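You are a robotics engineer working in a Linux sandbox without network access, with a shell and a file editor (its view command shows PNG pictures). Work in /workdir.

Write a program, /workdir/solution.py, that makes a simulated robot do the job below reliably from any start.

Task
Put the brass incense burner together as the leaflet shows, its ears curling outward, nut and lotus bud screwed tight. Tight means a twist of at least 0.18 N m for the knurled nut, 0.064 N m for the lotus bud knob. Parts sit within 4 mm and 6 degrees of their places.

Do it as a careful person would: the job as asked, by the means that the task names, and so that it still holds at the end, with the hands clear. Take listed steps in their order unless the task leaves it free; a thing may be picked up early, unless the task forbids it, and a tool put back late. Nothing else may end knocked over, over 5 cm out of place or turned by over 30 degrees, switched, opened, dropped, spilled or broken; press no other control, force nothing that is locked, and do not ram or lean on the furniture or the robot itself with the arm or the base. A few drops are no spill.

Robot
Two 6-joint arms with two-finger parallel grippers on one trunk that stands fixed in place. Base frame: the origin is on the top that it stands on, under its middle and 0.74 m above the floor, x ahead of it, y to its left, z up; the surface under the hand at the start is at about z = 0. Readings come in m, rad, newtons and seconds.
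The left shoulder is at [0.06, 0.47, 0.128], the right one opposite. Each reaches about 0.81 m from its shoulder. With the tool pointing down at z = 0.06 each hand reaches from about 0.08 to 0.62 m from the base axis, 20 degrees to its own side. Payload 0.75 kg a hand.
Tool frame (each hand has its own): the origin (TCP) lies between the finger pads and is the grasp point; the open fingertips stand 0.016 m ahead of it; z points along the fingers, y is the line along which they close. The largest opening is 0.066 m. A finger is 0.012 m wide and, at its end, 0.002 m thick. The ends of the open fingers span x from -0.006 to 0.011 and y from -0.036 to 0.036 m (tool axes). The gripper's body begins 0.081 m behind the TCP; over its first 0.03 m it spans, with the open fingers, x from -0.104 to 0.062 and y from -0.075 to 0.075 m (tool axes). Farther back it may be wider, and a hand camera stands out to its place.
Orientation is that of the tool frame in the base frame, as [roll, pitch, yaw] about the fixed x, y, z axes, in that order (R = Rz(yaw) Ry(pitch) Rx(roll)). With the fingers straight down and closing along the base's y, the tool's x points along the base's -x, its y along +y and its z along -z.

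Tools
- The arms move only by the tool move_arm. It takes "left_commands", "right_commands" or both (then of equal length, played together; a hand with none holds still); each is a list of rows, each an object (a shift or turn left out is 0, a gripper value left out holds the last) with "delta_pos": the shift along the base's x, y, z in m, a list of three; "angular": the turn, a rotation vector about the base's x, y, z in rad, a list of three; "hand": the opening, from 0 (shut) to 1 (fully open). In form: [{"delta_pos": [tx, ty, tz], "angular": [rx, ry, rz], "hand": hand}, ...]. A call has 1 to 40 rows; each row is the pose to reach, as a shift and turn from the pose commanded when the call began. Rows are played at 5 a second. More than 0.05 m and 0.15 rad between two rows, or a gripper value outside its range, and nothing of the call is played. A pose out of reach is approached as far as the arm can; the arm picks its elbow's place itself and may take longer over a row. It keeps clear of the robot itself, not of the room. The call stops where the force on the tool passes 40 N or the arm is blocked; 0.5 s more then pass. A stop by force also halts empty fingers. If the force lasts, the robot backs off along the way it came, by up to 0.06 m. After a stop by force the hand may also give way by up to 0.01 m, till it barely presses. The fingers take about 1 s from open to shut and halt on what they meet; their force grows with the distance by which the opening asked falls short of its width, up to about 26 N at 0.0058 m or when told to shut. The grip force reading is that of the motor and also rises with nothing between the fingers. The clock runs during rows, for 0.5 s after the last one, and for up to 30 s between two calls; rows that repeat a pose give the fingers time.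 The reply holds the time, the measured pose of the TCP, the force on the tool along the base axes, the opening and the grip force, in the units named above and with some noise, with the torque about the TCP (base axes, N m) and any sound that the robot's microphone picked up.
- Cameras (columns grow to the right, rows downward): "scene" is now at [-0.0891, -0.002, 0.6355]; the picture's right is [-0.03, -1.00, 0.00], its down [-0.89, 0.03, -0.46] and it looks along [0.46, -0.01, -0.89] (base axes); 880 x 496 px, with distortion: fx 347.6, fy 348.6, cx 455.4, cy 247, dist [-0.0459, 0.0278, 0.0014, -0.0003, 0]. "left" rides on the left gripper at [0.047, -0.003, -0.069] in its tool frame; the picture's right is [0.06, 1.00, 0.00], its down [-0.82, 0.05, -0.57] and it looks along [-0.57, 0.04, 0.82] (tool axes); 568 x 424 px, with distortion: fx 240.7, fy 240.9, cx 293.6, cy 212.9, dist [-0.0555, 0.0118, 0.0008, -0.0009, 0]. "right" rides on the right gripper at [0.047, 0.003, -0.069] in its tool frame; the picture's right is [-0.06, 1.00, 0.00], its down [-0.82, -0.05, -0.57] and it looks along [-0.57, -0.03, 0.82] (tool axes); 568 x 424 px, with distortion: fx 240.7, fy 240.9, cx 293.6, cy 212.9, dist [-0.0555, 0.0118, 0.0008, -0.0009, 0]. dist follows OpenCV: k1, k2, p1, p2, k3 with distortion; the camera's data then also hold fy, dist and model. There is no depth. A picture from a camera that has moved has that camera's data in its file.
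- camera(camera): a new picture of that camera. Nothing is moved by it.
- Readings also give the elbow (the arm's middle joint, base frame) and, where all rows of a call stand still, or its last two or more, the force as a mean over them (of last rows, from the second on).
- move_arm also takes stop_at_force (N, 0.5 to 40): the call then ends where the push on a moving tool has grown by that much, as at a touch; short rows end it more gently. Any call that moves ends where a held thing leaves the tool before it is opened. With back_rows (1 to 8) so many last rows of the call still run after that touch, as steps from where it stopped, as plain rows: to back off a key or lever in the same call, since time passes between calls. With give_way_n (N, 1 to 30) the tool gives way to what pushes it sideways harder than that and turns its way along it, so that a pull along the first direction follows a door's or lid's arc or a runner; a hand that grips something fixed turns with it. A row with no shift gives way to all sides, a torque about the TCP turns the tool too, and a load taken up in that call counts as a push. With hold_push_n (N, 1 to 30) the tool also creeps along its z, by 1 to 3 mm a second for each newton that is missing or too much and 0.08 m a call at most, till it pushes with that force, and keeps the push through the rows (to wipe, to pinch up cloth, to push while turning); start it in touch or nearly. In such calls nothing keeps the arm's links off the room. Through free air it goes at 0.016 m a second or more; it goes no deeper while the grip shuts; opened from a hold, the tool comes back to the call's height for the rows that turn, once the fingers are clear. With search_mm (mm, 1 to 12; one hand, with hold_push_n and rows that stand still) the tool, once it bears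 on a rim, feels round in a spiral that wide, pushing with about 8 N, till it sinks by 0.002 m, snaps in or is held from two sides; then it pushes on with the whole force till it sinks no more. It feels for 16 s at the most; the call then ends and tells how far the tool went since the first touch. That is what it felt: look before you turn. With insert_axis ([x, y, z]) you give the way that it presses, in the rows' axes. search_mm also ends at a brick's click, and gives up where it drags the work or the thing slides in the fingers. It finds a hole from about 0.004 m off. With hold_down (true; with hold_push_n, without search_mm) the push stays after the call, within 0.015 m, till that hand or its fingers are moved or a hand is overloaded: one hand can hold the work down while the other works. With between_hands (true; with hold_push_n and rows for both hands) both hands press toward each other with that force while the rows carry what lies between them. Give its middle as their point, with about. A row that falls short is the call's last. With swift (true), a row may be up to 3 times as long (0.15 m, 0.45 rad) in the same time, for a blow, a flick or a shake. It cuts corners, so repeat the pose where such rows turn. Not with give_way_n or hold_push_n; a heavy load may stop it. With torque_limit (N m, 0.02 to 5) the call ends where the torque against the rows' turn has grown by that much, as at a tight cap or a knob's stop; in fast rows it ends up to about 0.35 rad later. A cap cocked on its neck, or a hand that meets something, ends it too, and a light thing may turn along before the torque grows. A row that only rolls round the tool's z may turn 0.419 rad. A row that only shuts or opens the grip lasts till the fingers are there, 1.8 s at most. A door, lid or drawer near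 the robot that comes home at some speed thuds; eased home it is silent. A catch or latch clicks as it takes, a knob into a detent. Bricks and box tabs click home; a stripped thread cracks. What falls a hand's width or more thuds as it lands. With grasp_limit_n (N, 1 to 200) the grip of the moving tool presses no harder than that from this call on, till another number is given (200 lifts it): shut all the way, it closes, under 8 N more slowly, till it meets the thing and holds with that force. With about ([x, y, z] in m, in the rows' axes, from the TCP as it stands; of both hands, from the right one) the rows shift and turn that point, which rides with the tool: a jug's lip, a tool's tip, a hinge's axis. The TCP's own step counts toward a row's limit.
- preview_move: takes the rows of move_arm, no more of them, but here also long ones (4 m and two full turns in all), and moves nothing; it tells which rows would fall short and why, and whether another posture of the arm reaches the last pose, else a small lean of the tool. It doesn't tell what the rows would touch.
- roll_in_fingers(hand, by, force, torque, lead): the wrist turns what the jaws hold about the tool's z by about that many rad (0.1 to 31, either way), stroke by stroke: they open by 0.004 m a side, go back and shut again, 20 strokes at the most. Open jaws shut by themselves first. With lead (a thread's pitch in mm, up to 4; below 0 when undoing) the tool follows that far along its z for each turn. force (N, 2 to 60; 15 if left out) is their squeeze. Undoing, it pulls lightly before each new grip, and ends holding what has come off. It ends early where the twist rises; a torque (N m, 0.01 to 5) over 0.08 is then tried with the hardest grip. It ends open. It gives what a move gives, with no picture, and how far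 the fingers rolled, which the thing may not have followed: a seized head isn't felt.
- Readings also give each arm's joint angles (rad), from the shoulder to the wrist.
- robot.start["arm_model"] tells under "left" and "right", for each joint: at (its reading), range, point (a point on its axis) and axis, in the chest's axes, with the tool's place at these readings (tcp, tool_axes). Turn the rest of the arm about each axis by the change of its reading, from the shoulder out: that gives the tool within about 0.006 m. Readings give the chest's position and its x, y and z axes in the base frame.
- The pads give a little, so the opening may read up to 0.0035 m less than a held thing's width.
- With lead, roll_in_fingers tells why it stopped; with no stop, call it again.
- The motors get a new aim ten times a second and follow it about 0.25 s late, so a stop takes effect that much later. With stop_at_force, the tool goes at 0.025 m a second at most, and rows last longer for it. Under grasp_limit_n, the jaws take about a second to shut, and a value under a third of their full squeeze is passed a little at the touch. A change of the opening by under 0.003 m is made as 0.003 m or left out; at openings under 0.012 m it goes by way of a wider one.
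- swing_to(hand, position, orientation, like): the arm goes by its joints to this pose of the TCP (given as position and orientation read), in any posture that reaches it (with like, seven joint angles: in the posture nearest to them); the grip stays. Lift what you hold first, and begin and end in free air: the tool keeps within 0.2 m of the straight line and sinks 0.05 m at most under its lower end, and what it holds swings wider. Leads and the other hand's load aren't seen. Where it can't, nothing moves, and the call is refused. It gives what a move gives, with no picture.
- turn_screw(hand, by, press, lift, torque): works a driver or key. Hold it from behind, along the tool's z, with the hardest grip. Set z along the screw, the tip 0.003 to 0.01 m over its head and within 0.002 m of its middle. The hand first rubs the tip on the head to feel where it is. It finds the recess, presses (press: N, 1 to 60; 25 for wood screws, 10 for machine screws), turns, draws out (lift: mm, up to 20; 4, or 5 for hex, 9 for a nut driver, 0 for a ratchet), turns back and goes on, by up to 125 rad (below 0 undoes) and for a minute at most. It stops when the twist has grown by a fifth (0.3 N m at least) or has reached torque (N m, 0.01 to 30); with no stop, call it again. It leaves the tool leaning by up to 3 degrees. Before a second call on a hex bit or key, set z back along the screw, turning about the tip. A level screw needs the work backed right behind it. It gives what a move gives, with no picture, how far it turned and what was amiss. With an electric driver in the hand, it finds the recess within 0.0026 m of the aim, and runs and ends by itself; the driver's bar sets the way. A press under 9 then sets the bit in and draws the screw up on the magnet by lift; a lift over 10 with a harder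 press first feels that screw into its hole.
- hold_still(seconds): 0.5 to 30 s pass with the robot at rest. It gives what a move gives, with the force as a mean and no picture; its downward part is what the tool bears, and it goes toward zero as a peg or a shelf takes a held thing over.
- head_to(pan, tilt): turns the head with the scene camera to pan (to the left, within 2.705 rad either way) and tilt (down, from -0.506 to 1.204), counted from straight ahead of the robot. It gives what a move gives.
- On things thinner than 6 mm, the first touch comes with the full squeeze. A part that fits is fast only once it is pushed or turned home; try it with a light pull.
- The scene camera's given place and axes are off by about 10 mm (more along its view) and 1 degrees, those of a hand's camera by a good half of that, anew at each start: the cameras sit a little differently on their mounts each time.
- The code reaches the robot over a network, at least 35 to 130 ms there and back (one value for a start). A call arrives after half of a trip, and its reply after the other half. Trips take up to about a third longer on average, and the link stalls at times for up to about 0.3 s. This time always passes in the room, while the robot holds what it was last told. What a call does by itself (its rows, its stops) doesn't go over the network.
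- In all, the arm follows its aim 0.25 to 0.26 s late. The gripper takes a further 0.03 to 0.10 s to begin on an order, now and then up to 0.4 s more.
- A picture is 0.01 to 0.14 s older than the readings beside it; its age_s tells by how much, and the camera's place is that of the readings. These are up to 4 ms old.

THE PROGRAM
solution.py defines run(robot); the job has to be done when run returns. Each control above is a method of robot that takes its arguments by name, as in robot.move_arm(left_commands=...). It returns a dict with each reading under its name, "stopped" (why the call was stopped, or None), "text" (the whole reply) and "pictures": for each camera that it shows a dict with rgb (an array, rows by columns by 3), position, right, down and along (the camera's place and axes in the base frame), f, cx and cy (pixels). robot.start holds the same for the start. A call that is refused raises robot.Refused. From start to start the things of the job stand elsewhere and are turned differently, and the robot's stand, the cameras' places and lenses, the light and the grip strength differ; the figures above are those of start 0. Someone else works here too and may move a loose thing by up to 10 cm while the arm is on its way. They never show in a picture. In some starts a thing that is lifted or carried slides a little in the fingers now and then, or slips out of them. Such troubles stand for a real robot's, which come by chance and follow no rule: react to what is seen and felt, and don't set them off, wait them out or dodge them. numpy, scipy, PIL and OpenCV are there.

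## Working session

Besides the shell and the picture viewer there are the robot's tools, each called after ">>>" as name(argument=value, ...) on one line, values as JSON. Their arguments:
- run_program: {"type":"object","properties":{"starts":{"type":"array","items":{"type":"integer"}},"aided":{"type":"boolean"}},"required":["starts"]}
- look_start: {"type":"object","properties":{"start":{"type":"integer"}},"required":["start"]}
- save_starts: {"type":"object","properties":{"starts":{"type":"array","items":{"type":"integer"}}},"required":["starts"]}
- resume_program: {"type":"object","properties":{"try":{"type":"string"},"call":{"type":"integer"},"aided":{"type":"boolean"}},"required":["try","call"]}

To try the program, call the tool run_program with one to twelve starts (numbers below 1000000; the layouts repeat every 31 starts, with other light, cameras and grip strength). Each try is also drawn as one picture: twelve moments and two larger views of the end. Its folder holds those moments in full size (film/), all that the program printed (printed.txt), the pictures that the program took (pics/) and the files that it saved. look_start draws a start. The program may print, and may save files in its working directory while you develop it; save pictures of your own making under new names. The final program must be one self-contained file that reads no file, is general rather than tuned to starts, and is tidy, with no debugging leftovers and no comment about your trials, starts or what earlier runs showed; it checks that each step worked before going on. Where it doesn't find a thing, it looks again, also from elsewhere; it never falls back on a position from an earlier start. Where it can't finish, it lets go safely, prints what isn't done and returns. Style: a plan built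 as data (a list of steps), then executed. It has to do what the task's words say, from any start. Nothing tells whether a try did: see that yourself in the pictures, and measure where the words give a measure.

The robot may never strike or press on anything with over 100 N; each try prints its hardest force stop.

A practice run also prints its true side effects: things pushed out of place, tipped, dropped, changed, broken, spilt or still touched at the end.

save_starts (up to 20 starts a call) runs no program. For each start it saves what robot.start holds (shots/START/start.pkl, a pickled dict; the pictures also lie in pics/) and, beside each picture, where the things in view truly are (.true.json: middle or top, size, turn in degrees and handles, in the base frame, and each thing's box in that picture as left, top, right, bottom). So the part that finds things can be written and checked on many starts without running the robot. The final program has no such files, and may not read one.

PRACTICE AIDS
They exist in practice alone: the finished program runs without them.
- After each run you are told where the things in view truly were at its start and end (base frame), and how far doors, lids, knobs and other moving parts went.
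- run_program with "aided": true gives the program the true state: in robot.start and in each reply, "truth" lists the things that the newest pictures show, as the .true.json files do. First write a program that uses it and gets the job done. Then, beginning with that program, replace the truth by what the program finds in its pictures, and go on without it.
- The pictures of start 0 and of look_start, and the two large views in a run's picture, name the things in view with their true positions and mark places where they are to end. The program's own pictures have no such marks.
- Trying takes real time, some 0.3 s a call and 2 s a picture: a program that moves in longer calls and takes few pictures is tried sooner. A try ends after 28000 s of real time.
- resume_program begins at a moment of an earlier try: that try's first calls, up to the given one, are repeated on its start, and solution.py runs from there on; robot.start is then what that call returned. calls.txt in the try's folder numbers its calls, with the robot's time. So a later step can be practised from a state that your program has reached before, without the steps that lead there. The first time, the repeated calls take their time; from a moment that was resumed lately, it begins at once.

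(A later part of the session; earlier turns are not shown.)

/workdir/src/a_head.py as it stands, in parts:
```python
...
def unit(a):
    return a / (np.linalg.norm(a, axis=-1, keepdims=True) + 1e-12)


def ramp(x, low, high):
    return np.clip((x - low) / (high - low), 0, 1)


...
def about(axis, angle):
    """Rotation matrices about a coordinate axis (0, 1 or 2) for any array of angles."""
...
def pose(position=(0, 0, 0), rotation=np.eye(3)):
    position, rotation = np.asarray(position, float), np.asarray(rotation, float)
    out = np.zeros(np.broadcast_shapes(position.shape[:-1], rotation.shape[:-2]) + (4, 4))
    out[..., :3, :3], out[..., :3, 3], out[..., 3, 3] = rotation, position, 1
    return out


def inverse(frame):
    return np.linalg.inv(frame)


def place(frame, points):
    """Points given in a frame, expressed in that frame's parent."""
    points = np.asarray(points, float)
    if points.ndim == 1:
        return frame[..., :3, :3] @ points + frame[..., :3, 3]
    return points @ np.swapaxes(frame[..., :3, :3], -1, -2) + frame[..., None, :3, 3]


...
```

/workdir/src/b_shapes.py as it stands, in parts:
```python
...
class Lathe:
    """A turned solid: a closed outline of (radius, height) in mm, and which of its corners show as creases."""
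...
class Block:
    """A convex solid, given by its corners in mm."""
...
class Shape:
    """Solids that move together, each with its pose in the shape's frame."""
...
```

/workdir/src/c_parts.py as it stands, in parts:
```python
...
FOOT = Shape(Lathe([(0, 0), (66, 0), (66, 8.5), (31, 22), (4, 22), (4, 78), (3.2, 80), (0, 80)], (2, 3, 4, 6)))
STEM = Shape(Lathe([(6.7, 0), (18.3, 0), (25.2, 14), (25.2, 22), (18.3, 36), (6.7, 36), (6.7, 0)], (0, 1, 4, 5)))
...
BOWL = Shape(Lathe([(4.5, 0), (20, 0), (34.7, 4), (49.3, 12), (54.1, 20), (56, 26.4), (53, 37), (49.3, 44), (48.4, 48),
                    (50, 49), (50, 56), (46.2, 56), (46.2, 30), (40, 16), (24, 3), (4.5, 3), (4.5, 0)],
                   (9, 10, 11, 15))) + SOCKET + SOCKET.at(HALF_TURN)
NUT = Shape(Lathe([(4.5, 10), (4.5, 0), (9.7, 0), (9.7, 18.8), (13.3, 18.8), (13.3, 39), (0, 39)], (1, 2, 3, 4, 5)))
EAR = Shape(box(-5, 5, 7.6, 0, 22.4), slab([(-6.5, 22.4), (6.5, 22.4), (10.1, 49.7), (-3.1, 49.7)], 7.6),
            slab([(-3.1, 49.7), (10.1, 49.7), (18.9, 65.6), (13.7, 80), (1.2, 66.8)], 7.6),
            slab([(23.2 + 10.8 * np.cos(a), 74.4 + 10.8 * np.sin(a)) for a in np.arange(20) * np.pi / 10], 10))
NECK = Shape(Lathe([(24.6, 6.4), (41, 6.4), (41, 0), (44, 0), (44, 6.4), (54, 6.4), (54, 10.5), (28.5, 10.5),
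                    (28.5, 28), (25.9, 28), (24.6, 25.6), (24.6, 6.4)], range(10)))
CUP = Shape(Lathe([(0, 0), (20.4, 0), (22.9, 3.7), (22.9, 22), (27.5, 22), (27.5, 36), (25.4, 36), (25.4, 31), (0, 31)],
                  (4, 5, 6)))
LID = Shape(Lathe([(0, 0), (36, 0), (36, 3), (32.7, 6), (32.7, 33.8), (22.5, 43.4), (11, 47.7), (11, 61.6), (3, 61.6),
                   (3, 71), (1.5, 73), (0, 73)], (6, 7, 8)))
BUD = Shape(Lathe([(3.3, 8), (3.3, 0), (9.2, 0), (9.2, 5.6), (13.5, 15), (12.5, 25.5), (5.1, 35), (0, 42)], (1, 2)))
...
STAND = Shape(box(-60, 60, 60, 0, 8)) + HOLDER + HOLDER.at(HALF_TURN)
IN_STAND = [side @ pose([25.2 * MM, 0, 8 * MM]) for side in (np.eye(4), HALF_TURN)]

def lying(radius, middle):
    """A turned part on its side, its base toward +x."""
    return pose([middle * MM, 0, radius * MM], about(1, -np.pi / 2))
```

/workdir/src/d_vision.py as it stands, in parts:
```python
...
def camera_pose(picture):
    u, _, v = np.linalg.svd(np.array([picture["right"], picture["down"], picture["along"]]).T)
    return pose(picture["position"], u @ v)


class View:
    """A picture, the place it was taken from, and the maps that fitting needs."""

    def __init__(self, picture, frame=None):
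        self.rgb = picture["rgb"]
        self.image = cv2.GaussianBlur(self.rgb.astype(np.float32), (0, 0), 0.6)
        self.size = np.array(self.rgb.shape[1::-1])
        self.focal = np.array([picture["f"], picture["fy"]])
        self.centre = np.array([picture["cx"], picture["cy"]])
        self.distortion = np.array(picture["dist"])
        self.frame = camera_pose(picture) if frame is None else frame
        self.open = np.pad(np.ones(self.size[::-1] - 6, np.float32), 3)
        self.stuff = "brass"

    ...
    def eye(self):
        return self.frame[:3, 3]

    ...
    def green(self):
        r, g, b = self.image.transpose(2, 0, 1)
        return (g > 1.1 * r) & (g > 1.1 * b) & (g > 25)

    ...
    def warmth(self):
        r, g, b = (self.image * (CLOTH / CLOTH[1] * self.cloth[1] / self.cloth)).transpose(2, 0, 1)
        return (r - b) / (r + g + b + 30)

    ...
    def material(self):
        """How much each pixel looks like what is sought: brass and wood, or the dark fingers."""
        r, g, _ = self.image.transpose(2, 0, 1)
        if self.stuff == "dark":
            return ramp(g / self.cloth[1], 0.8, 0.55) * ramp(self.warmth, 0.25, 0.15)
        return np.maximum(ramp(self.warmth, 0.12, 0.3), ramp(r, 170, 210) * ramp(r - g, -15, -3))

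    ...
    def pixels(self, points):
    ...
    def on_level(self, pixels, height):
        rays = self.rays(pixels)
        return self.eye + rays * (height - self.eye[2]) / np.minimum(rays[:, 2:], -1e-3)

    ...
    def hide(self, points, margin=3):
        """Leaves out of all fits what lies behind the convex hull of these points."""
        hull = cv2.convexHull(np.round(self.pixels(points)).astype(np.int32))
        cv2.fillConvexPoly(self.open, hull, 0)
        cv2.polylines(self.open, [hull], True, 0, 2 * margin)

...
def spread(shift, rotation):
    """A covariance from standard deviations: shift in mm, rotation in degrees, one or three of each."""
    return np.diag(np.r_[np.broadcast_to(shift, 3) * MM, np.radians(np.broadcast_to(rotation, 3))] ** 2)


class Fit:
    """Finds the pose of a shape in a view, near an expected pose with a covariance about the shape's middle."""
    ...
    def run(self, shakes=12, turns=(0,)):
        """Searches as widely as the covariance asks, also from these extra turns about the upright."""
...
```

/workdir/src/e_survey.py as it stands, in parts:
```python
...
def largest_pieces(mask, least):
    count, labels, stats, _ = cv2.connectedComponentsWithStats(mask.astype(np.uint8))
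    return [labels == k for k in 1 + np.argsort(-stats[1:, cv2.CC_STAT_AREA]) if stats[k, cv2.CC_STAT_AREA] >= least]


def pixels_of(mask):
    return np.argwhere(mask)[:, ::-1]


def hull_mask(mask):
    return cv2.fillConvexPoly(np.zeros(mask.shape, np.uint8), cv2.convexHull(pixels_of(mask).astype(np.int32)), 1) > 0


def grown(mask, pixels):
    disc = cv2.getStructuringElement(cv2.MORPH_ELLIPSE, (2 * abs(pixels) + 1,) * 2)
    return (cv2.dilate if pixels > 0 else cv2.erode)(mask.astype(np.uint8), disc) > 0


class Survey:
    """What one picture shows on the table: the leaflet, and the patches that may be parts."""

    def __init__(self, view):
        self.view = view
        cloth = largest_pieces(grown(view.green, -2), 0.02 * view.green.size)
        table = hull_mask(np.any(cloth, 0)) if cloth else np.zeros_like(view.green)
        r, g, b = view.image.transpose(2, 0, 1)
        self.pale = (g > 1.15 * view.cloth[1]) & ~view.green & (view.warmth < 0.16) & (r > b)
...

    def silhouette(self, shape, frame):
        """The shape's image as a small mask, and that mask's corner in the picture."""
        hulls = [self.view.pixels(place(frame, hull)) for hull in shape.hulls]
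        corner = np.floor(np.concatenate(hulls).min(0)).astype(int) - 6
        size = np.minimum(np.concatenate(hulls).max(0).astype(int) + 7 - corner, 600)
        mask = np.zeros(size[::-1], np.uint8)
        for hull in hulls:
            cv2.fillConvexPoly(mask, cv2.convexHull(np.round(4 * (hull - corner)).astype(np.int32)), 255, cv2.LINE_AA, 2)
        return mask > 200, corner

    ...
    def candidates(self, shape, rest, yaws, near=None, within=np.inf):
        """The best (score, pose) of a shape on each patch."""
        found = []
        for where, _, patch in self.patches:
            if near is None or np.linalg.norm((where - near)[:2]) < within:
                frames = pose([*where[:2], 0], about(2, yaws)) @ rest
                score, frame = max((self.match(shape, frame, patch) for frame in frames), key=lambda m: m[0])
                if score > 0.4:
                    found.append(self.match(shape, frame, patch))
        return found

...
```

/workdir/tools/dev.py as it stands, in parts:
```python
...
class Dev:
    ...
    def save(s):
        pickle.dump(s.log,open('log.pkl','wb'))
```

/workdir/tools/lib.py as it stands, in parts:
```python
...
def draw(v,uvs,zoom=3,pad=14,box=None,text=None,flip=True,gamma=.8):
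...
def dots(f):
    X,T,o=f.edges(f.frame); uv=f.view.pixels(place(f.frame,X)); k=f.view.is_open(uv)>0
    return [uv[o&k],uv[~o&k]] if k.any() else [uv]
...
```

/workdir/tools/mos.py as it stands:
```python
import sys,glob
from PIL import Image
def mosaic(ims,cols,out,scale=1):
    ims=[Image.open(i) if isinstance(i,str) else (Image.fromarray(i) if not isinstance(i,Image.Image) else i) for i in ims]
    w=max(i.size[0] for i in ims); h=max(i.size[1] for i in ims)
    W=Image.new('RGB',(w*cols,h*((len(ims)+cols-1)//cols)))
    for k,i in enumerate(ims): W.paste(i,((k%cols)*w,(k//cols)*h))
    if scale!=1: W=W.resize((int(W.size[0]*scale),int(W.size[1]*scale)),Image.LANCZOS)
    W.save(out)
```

```bash
cd /workdir; python - <<'E'
s=open('src/e_survey.py').read()
a=s.index('class Survey'); b=s.index('    def silhouette')
s=s[:a]+'''def outlines_of(mask):
    return cv2.findContours(mask.astype(np.uint8), cv2.RETR_EXTERNAL, cv2.CHAIN_APPROX_NONE)[0]


class Survey:
    """What one picture shows on the table: the leaflet, and the patches that may be parts."""

    def __init__(self, view):
        self.view = view
        view.hide(MAST.corners, 2)
        cloth = largest_pieces(grown(view.green, -2), 0.02 * view.green.size)
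        table = hull_mask(np.any(cloth, 0)) if cloth else np.zeros_like(view.green)
        pale = (view.image[..., 1] > view.cloth[1]) & ~view.green & (view.warmth < 0.16) & (view.open > 0)
        paper = [piece for piece in largest_pieces(grown(grown(pale, 2), -3), 300)
                 if (piece & grown(table, -6)).any() and np.ptp(view.on_level(pixels_of(piece), 0), axis=0).max() > 0.17]
        paper = hull_mask(np.any(paper, 0)) if paper else np.zeros_like(table)
        self.leaflet = self.front_edge(paper) if paper.any() else None
        things = ((view.warmth > 0.16) | pale) & grown(table, 6) & ~grown(paper, 3) & (view.open > 0)
        self.mask = np.zeros(things.shape, np.uint8)
        self.patches = []
        for outline in outlines_of(grown(grown(things, 1), -1)):
            patch = cv2.drawContours(np.zeros_like(self.mask), [outline], 0, 1, -1) > 0
            where = view.on_level(pixels_of(patch).mean(0), 0.02)[0]
            area = patch.sum() * (np.linalg.norm(where - view.eye) / view.focal[0]) ** 2
            if 2e-4 < area < 0.06 and grown(table, -3)[patch].mean() > 0.5 and not self.on_leaflet(where):
                self.mask[patch] = 1
                self.patches.append((where, np.array(cv2.boundingRect(outline))))

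    def front_edge(self, paper):
        """The leaflet's lower front edge: its middle, the way back from it, and its half length at the most."""
        ground = self.view.on_level(outlines_of(paper)[0][:, 0], 0)[:, :2]
        backs = about(2, np.radians(np.arange(360)))[:, :2, 0]
        depth = ground @ backs.T
        on_edge = depth < depth.min(0) + 8 * MM
        best = np.argmax(on_edge.sum(0) * (abs(depth.min(0)) < 0.7) * (backs @ unit(ground.mean(0)) > 0.3))
        back = backs[best]
        across = np.array([-back[1], back[0]])
        along = ground[on_edge[:, best]] @ across
        middle = back * depth[:, best].min() + across * (along.min() + along.max()) / 2
        return middle, back, max(LEAFLET_WIDTH - np.ptp(along) / 2, LEAFLET_WIDTH / 2)

    def on_leaflet(self, point):
        if self.leaflet is None:
            return False
        middle, back, half = self.leaflet
        away = point[:2] - middle
        return away @ back > 0 and abs(away @ [-back[1], back[0]]) < half + 0.5 * away @ back

'''+s[b:]
s=s.replace("for where, _, patch in self.patches","for where, patch in self.patches")
open('src/e_survey.py','w').write(s)
s=open('src/d_vision.py').read()
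s=s.replace('''        """How much each pixel looks like what is sought: brass and wood, or the dark fingers."""
        r, g, _ = self.image.transpose(2, 0, 1)
''','''        """How much each pixel looks like what is sought: brass and wood, the dark fingers, or the grey robot."""
        r, g, _ = self.image.transpose(2, 0, 1)
        if self.stuff == "grey":
            return ramp(r / (g + 1) * self.cloth[1] / self.cloth[0], 1.1, 1.25) * ramp(self.warmth, 0.2, 0.12)
''')
s=s.replace("def __init__(self, picture, frame=None):","def __init__(self, picture, frame=None, stuff=\"brass\"):").replace('self.stuff = "brass"','self.stuff = stuff')
open('src/d_vision.py','w').write(s)
s=open('src/c_parts.py').read()
s=s.replace('''

def lying''','''LEAFLET_WIDTH = 0.42

ARM_BASES = {"left": pose([0.06, 0.47, 0]), "right": pose([0.06, -0.47, 0])}
PLATE = Block([(110.4 * np.cos(a), 110.4 * np.sin(a), z) for a in np.radians(np.arange(22.5, 360, 45)) for z in (0, 6)])
TURRET = Shape(Lathe([(0, 0), (72, 0), (72, 130), (0, 130)]), box(-200, 0, 112, 0, 50))
MAST_FOOT = Lathe([(0, 0), (47, 0), (47, 60), (0, 60)])
MAST = Shape(MAST_FOOT, box(-90, -35, 55, 400, 401))
LANDMARKS = Shape(MAST_FOOT, *[(PLATE, base) for base in ARM_BASES.values()])


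def lying''')
open('src/c_parts.py','w').write(s)
E
cat > /tmp/a.py <<'E'
exec(open('/workdir/tools/lib.py').read())
cal=pickle.load(open('view/scene_cal.pkl','rb')); ims=[]; E=[]
for s in range(31):
    st=pickle.load(open(f'shots/{s}/start.pkl','rb')); v=View(st['pictures']['scene'],stuff='grey')
    oth=TURRET.at(ARM_BASES['left'])+TURRET.at(ARM_BASES['right'])+Shape(box(-60,0,60,61,62))
    f=Fit(v,LANDMARKS,np.eye(4),spread([10,10,16],.9),oth).run(12)
    new=inverse(f.frame)@v.frame; D=cal[s]@inverse(new)
    e=place(D,np.array([[.05,0,0],[.25,.3,0],[.25,-.3,0],[.45,0,0]]))-[[.05,0,0],[.25,.3,0],[.25,-.3,0],[.45,0,0]]
    v.frame=cal[s]; uv=v.pixels(np.array([[.05,0,0],[.25,.3,0],[.25,-.3,0],[.45,0,0]])); old=v.on_level(uv,0); v.frame=new; e=(v.on_level(uv,0)-old)[:,:2]; E.append(e.ravel()*1e3)
    v.frame=camera_pose(st['pictures']['scene'])
    print(s,'%.2f'%f.quality,(e.ravel()*1e3).round())
    if s<3: ims.append(draw(v,dots(f),2,flip=False))
print(np.mean(E,0),np.std(E,0))
mosaic(ims,1,'view/a.png')
E
python /tmp/a.py
```

```text
0 0.47 [ 0.  1. -3. -4. -3.  2. -8. -1.]
1 0.40 [-0.  0. -3. -4. -3.  4. -5.  0.]
2 0.45 [ 0. -0. -3. -4. -3.  5. -5.  0.]
3 0.42 [ 0.  1. -3. -5. -3.  5. -6.  0.]
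4 0.44 [-0. -0. -4. -4. -4.  5. -8.  0.]
5 0.32 [ 0. -0. -3. -5. -3.  3. -9. -1.]
6 0.42 [-0.  2. -2. -2. -1.  3. -0.  1.]
7 0.46 [ 0.  0. -3. -5. -3.  5. -7.  0.]
8 0.46 [ 0. -2. -2. -6. -2.  1. -5. -2.]
9 0.42 [ 3. -0.  3. -6. -2.  2. -1. -4.]
10 0.38 [ 0.  0. -3. -5. -4.  5. -8. -0.]
11 0.41 [ 1. -2. -2. -6. -1.  1. -5. -2.]
12 0.38 [ 0.  1. -3. -5. -4.  6. -8.  0.]
13 0.43 [-1. -1. -1. -3. -2.  2.  0. -1.]
14 0.41 [-1.  0. -3. -5. -3.  3. -3. -0.]
15 0.49 [-0.  0. -2. -3. -2.  3. -2.  0.]
16 0.31 [-0.  2. -3. -3. -2.  3. -8.  0.]
17 0.46 [-0.  0. -2. -3. -2.  3. -2. -0.]
18 0.49 [-0. -0. -3. -5. -4.  6. -6. -1.]
19 0.35 [ 1.  0.  1. -2. -3.  5. -3. -0.]
20 0.44 [-1.  3. -1. -0. -3.  5. -3.  2.]
21 0.42 [-1.  1. -3. -2. -4.  4. -6.  1.]
22 0.43 [ 0.  1. -3. -5. -4.  6. -8.  0.]
23 0.49 [-1.  0. -2. -3. -2.  3. -1.  0.]
24 0.47 [-1.  0. -2. -1. -3.  2. -7.  0.]
25 0.42 [-0. -2. -2. -5. -3.  1. -6. -2.]
26 0.45 [-1.  0. -2. -3. -1.  3. -0.  0.]
27 0.48 [-0.  1. -3. -4. -3.  4. -5.  0.]
28 0.40 [ 1. -0. -3. -4. -2.  4. -7.  0.]
29 0.41 [-1. -1. -2. -1. -4.  3. -7.  0.]
30 0.38 [-1. -2. -3. -4. -2.  0. -3. -2.]
[-0.05  0.04 -2.25 -3.84 -2.7   3.5  -4.92 -0.3 ] [0.77 1.07 1.32 1.51 0.85 1.52 2.71 1.07]
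```

```bash
cd /workdir; sed -i 's/(110.4 \* np.cos(a), 110.4 \* np.sin(a), z) for a in np.radians(np.arange(22.5, 360, 45)) for z in (0, 6)/(111 * np.cos(a), 111 * np.sin(a), z) for a in np.radians(np.arange(22.5, 360, 45)) for z in (0, 9)/' src/c_parts.py; python /tmp/a.py | tail -1; python - <<'E'
from PIL import Image
im=Image.open('/workdir/view/a.png'); print(im.size); im.crop((0,0,im.size[0],im.size[1]*2//3)).save('/workdir/view/a.png')
E
```

```text
[ 1.5   0.21 -0.98 -3.63 -1.32  4.15 -3.96  0.13] [0.55 0.57 0.89 2.03 1.2  2.28 2.29 1.28]
(1680, 1086)
```

View /workdir/view/a.png

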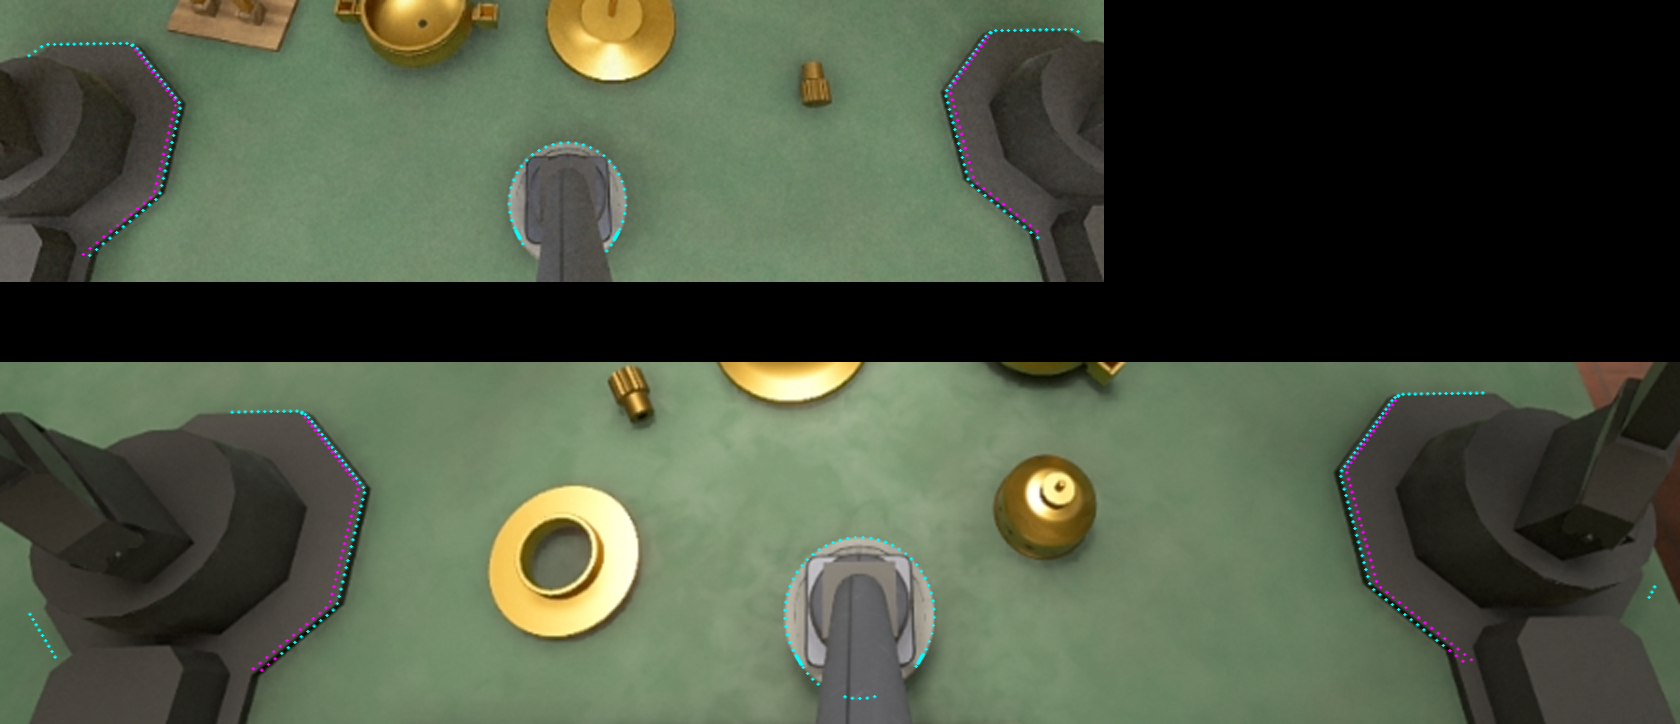

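```bash
cd /workdir; python - <<'E'
s=open('src/d_vision.py').read()
a=s.index('        """How much each pixel looks'); b=s.index('        return np.maximum(ramp(self.warmth, 0.12, 0.3)')
s=s[:a]+'''        """How much each pixel looks like what is sought: brass and wood, or the robot's own grey."""
        r, g, _ = self.image.transpose(2, 0, 1)
        if self.stuff == "robot":
            grey = ramp(r / (g + 1) * self.cloth[1] / self.cloth[0], 1.1, 1.25)
            return np.maximum(grey, ramp(g / self.cloth[1], 0.6, 0.4)) * ramp(self.warmth, 0.22, 0.14)
'''+s[b:]
open('src/d_vision.py','w').write(s)
E
sed -i "s/stuff='grey'/stuff='robot'/" /tmp/a.py; sed -i 's/(111 \* np.cos(a), 111 \* np.sin(a), z) for a in np.radians(np.arange(22.5, 360, 45)) for z in (0, 9)/(110.4 * np.cos(a), 110.4 * np.sin(a), z) for a in np.radians(np.arange(22.5, 360, 45)) for z in (0, 7)/' src/c_parts.py; python /tmp/a.py | tail -1
cat > /tmp/b.py <<'E'
exec(open('/workdir/tools/lib.py').read())
I=np.eye(4); cal=pickle.load(open('view/scene_cal.pkl','rb'))
K={'foot':(FOOT,I,[0]),'bowl':(BOWL,I,np.arange(18)*np.pi/18),'stand':(STAND+EAR.at(IN_STAND[0])+EAR.at(IN_STAND[1]),I,np.arange(18)*np.pi/18),'neck':(NECK,I,[0]),'lid':(LID,I,[0]),'cup':(CUP,I,[0]),'stem':(STEM,I,[0]),'nut':(NUT,lying(13.3,19.5),np.arange(16)*np.pi/8),'knob':(BUD,lying(13.3,21),np.arange(16)*np.pi/8)}
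ims=[]
for s in range(int(sys.argv[1]),31,2):
    t0=time.time()
    T={o['name'].split()[-1]:o for o in json.load(open(f'/workdir/shots/{s}/pics/000_scene.true.json'))['things']}
    st=pickle.load(open(f'shots/{s}/start.pkl','rb')); v=View(st['pictures']['scene'],cal[s]); S=Survey(v)
    out=''
    for n,(sh,rest,yaws) in K.items():
        C=sorted(S.candidates(sh,rest,np.array(yaws)),key=lambda c:-c[0]); c=np.array(T[n]['centre'][:2])
        d=[np.linalg.norm(place(f,sh.middle)[:2]-c) for _,f in C]
        good=[(sc,e) for (sc,f),e in zip(C,d) if e<.035]; bad=[sc for (sc,f),e in zip(C,d) if e>=.035]
        out+=f' {n[:4]} '+('%2d/%2d(%d)'%(good[0][0]*100,100*max(bad+[0]),good[0][1]*1e3) if good else '--/%2d   '%(100*max(bad+[0])))
    L=S.leaflet; lf=T.get('leaflet')
    print('%2d'%s,len(S.patches),out,np.round(np.r_[L[0],np.degrees(np.arctan2(*L[1][::-1])),L[2]],2).tolist() if L else None,lf and (lf['centre'][:2],lf['yaw']+90))
    im=v.rgb.copy(); im[S.mask>0]=(255,0,255); ims.append(im)
mosaic(ims,4,f'view/s{sys.argv[1]}.png',.5)
E
export OMP_NUM_THREADS=1; python /tmp/b.py 1 > /tmp/o1 2>&1 & python /tmp/b.py 0; wait; cat /tmp/o1
```

```text
[-0.13  0.21 -1.92 -1.84 -1.99  2.21 -5.1   0.17] [0.4  0.5  0.42 0.56 0.73 0.45 0.86 0.48]
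 0 9  foot 96/77(0) bowl 91/76(1) stan 91/69(2) neck 96/75(2) lid 94/72(0) cup 85/70(0) stem 91/80(0) nut 84/72(1) knob 82/81(1) [0.49, -0.16, -4.0, 0.21] ([0.58, -0.165], -4.0)
 2 10  foot 85/91(1) bowl 93/79(1) stan 85/71(2) neck 69/71(19) lid 89/66(0) cup 81/71(1) stem 89/83(4) nut 84/72(3) knob 85/81(7) [-0.14, -0.03, 178.0, 0.21] None
 4 9  foot 95/76(0) bowl 90/77(1) stan 89/68(1) neck 97/78(0) lid 94/73(0) cup 90/69(0) stem 92/72(1) nut 77/72(3) knob 87/82(1) [0.46, 0.08, 2.0, 0.21] ([0.552, 0.082], 2.0)
 6 10  foot 95/77(0) bowl 93/74(0) stan 90/69(0) neck 95/77(2) lid 94/72(0) cup 92/69(1) stem 90/73(1) nut 83/75(1) knob 86/81(0) [0.53, -0.02, -10.0, 0.24] ([0.623, 0.002], -9.0)
 8 9  foot 95/75(3) bowl 92/80(2) stan 90/67(1) neck 97/77(1) lid 94/69(0) cup 87/71(1) stem 92/77(0) nut 88/70(0) knob 84/80(0) [0.53, -0.23, 5.0, 0.25] ([0.618, -0.175], 5.0)
10 9  foot 96/79(0) bowl 91/79(1) stan 91/69(1) neck 97/75(1) lid 93/73(0) cup 81/68(2) stem 91/80(1) nut 80/71(1) knob 89/81(0) [0.47, -0.02, -4.0, 0.21] ([0.564, -0.022], -4.0)
12 9  foot 97/80(2) bowl 92/77(1) stan 93/69(2) neck 97/74(0) lid 94/72(0) cup 91/68(1) stem 89/73(0) nut 79/72(2) knob 85/82(0) [-0.15, 0.17, -176.0, 0.29] None
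14 9  foot 81/82(2) bowl 93/76(1) stan 89/76(2) neck 97/75(0) lid 95/70(1) cup 93/73(2) stem 88/74(0) nut 82/75(1) knob 88/79(0) [-0.11, 0.17, -176.0, 0.3] None
16 6  foot 98/79(2) bowl 90/78(0) stan 94/70(2) neck --/75    lid 94/65(1) cup --/68    stem --/68    nut --/73    knob --/80    [0.4, 0.33, 135.0, 0.21] None
18 9  foot 96/74(0) bowl 90/79(1) stan 86/69(2) neck 97/77(0) lid 94/73(0) cup 82/69(1) stem 90/81(0) nut 57/71(4) knob 84/73(4) [0.74, -0.36, 36.0, 0.21] None
20 9  foot 97/76(0) bowl 91/76(0) stan 91/68(1) neck 97/77(1) lid 94/69(1) cup 86/69(4) stem 90/78(0) nut 82/70(1) knob 87/84(1) [0.45, 0.1, -17.0, 0.21] ([0.542, 0.066], -17.0)
22 9  foot 95/81(0) bowl 90/80(2) stan 86/70(1) neck 96/75(0) lid 93/73(1) cup 90/69(2) stem 90/74(2) nut 81/70(1) knob 82/86(9) [0.54, -0.08, -3.0, 0.24] ([0.636, -0.057], -3.0)
24 9  foot 94/81(1) bowl 93/80(3) stan 89/70(3) neck 96/77(0) lid 90/70(1) cup 82/71(2) stem 89/81(1) nut 82/72(2) knob 84/82(7) [0.51, 0.0, 10.0, 0.21] None
26 9  foot 93/78(2) bowl 94/82(0) stan 89/69(3) neck 81/75(2) lid 90/70(2) cup 90/72(4) stem 90/77(0) nut 87/73(0) knob 86/82(2) [-0.09, 0.05, -175.0, 0.21] None
28 11  foot 95/76(1) bowl 93/79(1) stan 89/69(1) neck 97/78(0) lid 93/72(3) cup 92/69(1) stem 92/72(1) nut 87/72(2) knob 85/77(1) [0.88, 0.24, -71.0, 0.21] ([0.653, -0.079], 1.0)
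30 10  foot 96/79(1) bowl 90/77(1) stan 92/68(1) neck 98/73(0) lid 94/70(1) cup 92/69(2) stem 91/72(0) nut 87/72(5) knob 81/79(1) [-0.06, -0.01, 179.0, 0.21] None
 1 9  foot 97/80(2) bowl 92/79(2) stan 92/69(1) neck 93/75(1) lid 94/69(1) cup 92/70(3) stem 91/73(2) nut 85/73(0) knob 85/80(7) [-0.07, 0.2, 179.0, 0.3] None
 3 8  foot 95/77(1) bowl 93/81(1) stan 90/68(1) neck 96/78(1) lid 91/73(1) cup 88/69(1) stem 90/78(1) nut 86/71(1) knob 86/78(0) [0.5, -0.15, -1.0, 0.21] ([0.592, -0.152], -2.0)
 5 10  foot 96/81(0) bowl 94/78(0) stan 93/67(1) neck 97/75(0) lid 94/71(1) cup 89/70(1) stem 88/76(0) nut 84/72(0) knob 86/80(1) [0.55, -0.03, -2.0, 0.22] ([0.647, -0.02], -1.0)
 7 11  foot 95/75(0) bowl 92/81(1) stan 85/69(1) neck 96/77(0) lid 91/72(0) cup 78/71(5) stem 89/85(2) nut 79/72(0) knob 83/83(4) [0.52, 0.06, 3.0, 0.21] ([0.611, 0.069], 3.0)
 9 9  foot 98/79(2) bowl 93/77(0) stan 92/70(1) neck 97/75(1) lid 95/71(0) cup 91/72(3) stem 92/75(1) nut 82/72(3) knob 89/82(0) [-0.1, 0.03, -179.0, 0.21] None
11 9  foot 96/81(3) bowl 91/82(1) stan 92/66(0) neck 98/74(1) lid 94/72(1) cup 93/70(0) stem 91/73(2) nut 85/73(0) knob 89/80(0) [0.55, -0.08, -5.0, 0.21] ([0.638, -0.086], -4.0)
13 9  foot 96/74(1) bowl 91/80(1) stan 93/68(1) neck 97/77(1) lid 93/71(0) cup 95/69(0) stem 91/70(2) nut 81/72(0) knob 87/81(0) [0.48, -0.16, 14.0, 0.21] ([0.567, -0.136], 14.0)
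15 8  foot 96/78(1) bowl 93/79(3) stan 88/69(1) neck 97/72(1) lid 93/70(0) cup 89/68(1) stem 90/75(0) nut --/74    knob 82/74(2) [0.53, -0.07, -7.0, 0.21] None
17 9  foot 95/79(2) bowl 92/80(0) stan 91/70(0) neck 97/76(0) lid 94/71(2) cup 91/68(1) stem 87/74(1) nut 81/71(1) knob 85/83(1) [0.53, -0.0, -3.0, 0.21] ([0.626, -0.008], -3.0)
19 9  foot 96/81(1) bowl 93/78(2) stan 92/69(0) neck 97/75(1) lid 95/72(1) cup 93/69(1) stem 88/72(1) nut 80/69(2) knob 82/80(0) [0.56, 0.15, 3.0, 0.3] ([0.652, 0.057], 3.0)
21 9  foot 93/81(1) bowl 90/74(3) stan 93/69(2) neck 96/73(0) lid 95/69(0) cup 89/69(2) stem 91/77(2) nut 87/77(7) knob 86/82(2) [-0.1, -0.02, 179.0, 0.21] None
23 9  foot 96/76(0) bowl 89/79(1) stan 95/68(2) neck 98/76(0) lid 94/71(0) cup 88/69(1) stem 91/76(2) nut 78/71(0) knob 79/81(0) [-0.15, 0.22, -174.0, 0.29] None
25 9  foot 93/79(1) bowl 92/75(2) stan 91/68(0) neck 96/76(0) lid 93/72(0) cup 86/69(4) stem 92/78(1) nut 87/74(1) knob 87/80(6) [0.49, -0.08, 0.0, 0.21] ([0.581, -0.08], 0.0)
27 9  foot 95/75(0) bowl 92/79(2) stan 87/69(0) neck 97/77(1) lid 93/73(1) cup 86/69(0) stem 91/79(1) nut 75/71(5) knob 85/81(0) [0.54, 0.03, 0.0, 0.21] ([0.629, 0.025], 0.0)
29 9  foot 96/79(1) bowl 91/77(2) stan 89/69(0) neck 96/74(1) lid 93/71(0) cup 84/68(3) stem 87/79(2) nut 82/71(1) knob 81/80(5) [0.52, -0.04, 5.0, 0.21] ([0.612, -0.031], 5.0)
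```

View /workdir/view/s0.png

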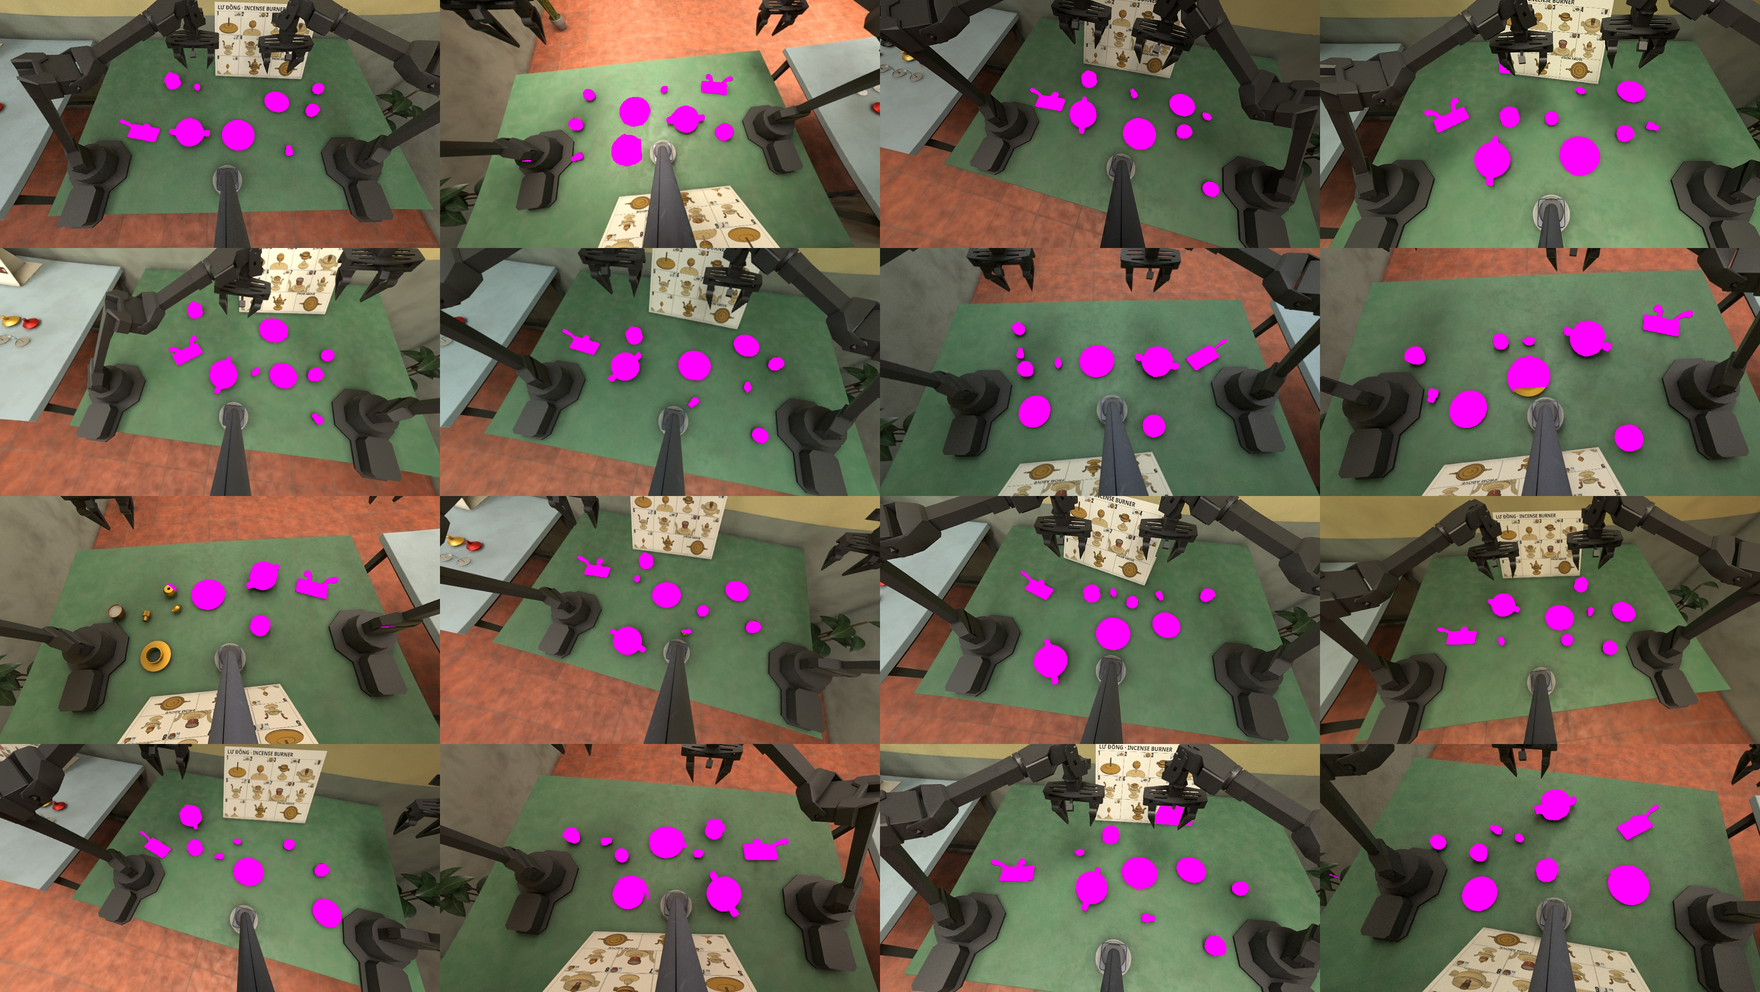

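```bash
cd /workdir; python - <<'E'
s=open('src/e_survey.py').read()
a=s.index('        pale = ('); b=s.index('        paper = hull_mask(np.any')
s=s[:a]+'''        r, g, _ = view.image.transpose(2, 0, 1)
        pale = (g > view.cloth[1]) & (r > 1.22 * g * view.cloth[0] / view.cloth[1]) & (view.warmth < 0.16) & (view.open > 0)
        pale |= (r > 245) & (view.open > 0)
        paper = [piece for piece in map(hull_mask, largest_pieces(grown(grown(pale, 2), -3), 300))
                 if (piece & grown(table, -6)).sum() > 300 and 0.02 < (view.warmth[piece] > 0.16).mean() < 0.4
                 and np.ptp(view.on_level(pixels_of(piece), 0), axis=0).max() > 0.17]
'''+s[b:]
open('src/e_survey.py','w').write(s)
s=open('src/c_parts.py').read()
s=s.replace("box(-90, -35, 55, 400, 401)","box(-170, -110, 62, 300, 301)")
open('src/c_parts.py','w').write(s)
E
cat > /tmp/c.py <<'E'
exec(open('/workdir/tools/lib.py').read())
cal=pickle.load(open('view/scene_cal.pkl','rb'))
V={s:View(pickle.load(open(f'shots/{s}/start.pkl','rb'))['pictures']['scene'],stuff='robot') for s in range(0,31,5)}
oth=TURRET.at(ARM_BASES['left'])+TURRET.at(ARM_BASES['right'])+Shape(box(-60,0,60,61,62))
for R,r,h in[(110.4,47,60),(111.4,47,60),(112.4,47,60),(110.4,48,60),(110.4,47,70),(112,47,70)]:
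    P=Block([(R*np.cos(a),R*np.sin(a),z) for a in np.radians(np.arange(22.5,360,45)) for z in(0,7)])
    LM=Shape(Lathe([(0,0),(r,0),(r,h),(0,h)]),*[(P,b) for b in ARM_BASES.values()]); E=[];q=[]
    for s,v in V.items():
        old=v.frame; f=Fit(v,LM,np.eye(4),spread([10,10,16],.9),oth).run(12); new=inverse(f.frame)@v.frame; q.append(f.quality)
        X=np.array([[.05,0,0],[.25,.3,0],[.25,-.3,0],[.45,0,0]]); v.frame=cal[s]; uv=v.pixels(X); v.frame=new; E.append((v.on_level(uv,0)-X)[:,:2].ravel()*1e3); v.frame=old
    print(R,r,h,np.mean(E,0),np.std(E,0).max(),np.mean(q))
E
export OMP_NUM_THREADS=1; python /tmp/c.py > /tmp/o1 & (python /tmp/b.py 0; python /tmp/b.py 1) | awk '$1==2||$1==14||$1==15||$1==16||$1==18||$1==26||$1==28||$2!=9||/--/||/None None/' ; wait; cat /tmp/o1
```

```text
 2 10  foot 94/77(2) bowl 92/80(1) stan 87/70(0) neck 92/75(2) lid 89/67(0) cup 81/68(1) stem 89/83(1) nut 84/72(3) knob 74/81(6) [-0.14, -0.03, 178.0, 0.21] None
 6 10  foot 95/77(0) bowl 93/75(0) stan 90/69(0) neck 95/77(2) lid 94/72(0) cup 92/69(1) stem 90/73(1) nut 83/75(1) knob 86/81(0) [0.53, -0.02, -10.0, 0.24] ([0.623, 0.002], -9.0)
14 9  foot 98/81(1) bowl 93/76(0) stan 88/68(1) neck 97/74(0) lid 95/67(1) cup 93/70(2) stem 91/74(1) nut 82/75(1) knob 88/79(0) [-0.11, 0.18, -177.0, 0.31] None
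16 11  foot 98/80(1) bowl 92/79(0) stan 92/70(2) neck 97/75(1) lid 94/68(1) cup 89/71(2) stem 92/77(0) nut 83/75(0) knob 85/81(6) [-0.09, 0.06, -177.0, 0.21] None
18 9  foot 96/74(0) bowl 90/79(1) stan 86/69(2) neck 97/77(0) lid 93/73(0) cup 82/69(1) stem 90/81(0) nut 80/71(1) knob 84/81(4) [0.74, -0.36, 36.0, 0.21] None
26 9  foot 98/76(1) bowl 94/80(1) stan 89/69(2) neck 94/75(1) lid 93/70(2) cup 88/72(2) stem 90/75(0) nut 87/70(0) knob 87/82(0) [-0.09, 0.05, -175.0, 0.21] None
28 11  foot 96/76(1) bowl 93/79(0) stan 89/69(1) neck 97/78(0) lid 93/72(0) cup 92/69(1) stem 92/72(1) nut 85/72(1) knob 85/78(1) [0.88, 0.24, -71.0, 0.21] ([0.653, -0.079], 1.0)
30 10  foot 97/80(2) bowl 91/76(3) stan 91/69(2) neck 98/74(0) lid 94/70(0) cup 93/70(2) stem 91/72(0) nut 85/70(4) knob 81/80(1) [-0.06, -0.01, 179.0, 0.21] None
 3 8  foot 95/77(1) bowl 93/81(1) stan 90/68(1) neck 96/78(1) lid 91/73(1) cup 88/69(1) stem 90/78(1) nut 86/71(1) knob 86/78(0) [0.5, -0.15, -2.0, 0.21] ([0.592, -0.152], -2.0)
 5 10  foot 96/81(0) bowl 94/78(0) stan 92/67(1) neck 97/75(0) lid 94/71(1) cup 89/70(1) stem 88/76(0) nut 84/72(0) knob 86/80(1) [0.55, -0.03, -1.0, 0.22] ([0.647, -0.02], -1.0)
 7 11  foot 95/76(0) bowl 92/81(1) stan 85/69(1) neck 96/77(0) lid 91/72(0) cup 78/71(5) stem 89/85(2) nut 79/72(0) knob 83/83(4) [0.52, 0.07, 3.0, 0.21] ([0.611, 0.069], 3.0)
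15 9  foot 96/78(1) bowl 93/79(3) stan 88/69(1) neck 97/72(1) lid 93/70(0) cup 89/68(1) stem 90/75(0) nut 83/74(1) knob 82/80(2) [0.53, -0.07, -7.0, 0.21] None
110.4 47 60 [-0.23  0.17 -1.85 -1.97 -2.2   2.08 -5.13 -0.06] 0.5630425822004409 0.5432867919029987
111.4 47 60 [ 0.27 -0.15 -0.56 -1.65 -1.16  1.82 -1.95 -0.18] 1.194497348943169 0.5364194438377273
112.4 47 60 [ 1.03  0.23  0.8  -1.51  0.38  1.53  1.74 -0.12] 1.2497258752122988 0.5080990201730567
110.4 48 60 [ 0.    0.22 -2.05 -2.44 -2.44  2.44 -6.28 -0.11] 0.8606584946095659 0.5417418601398302
110.4 47 70 [ 0.49 -0.11 -1.28 -1.62 -0.93  2.1  -3.74  0.33] 3.5743836654465437 0.5170059824336924
112 47 70 [ 1.16 -0.21  0.46 -1.33  0.5   1.83  0.75  0.21] 3.2411422821339313 0.49949144494528624
```

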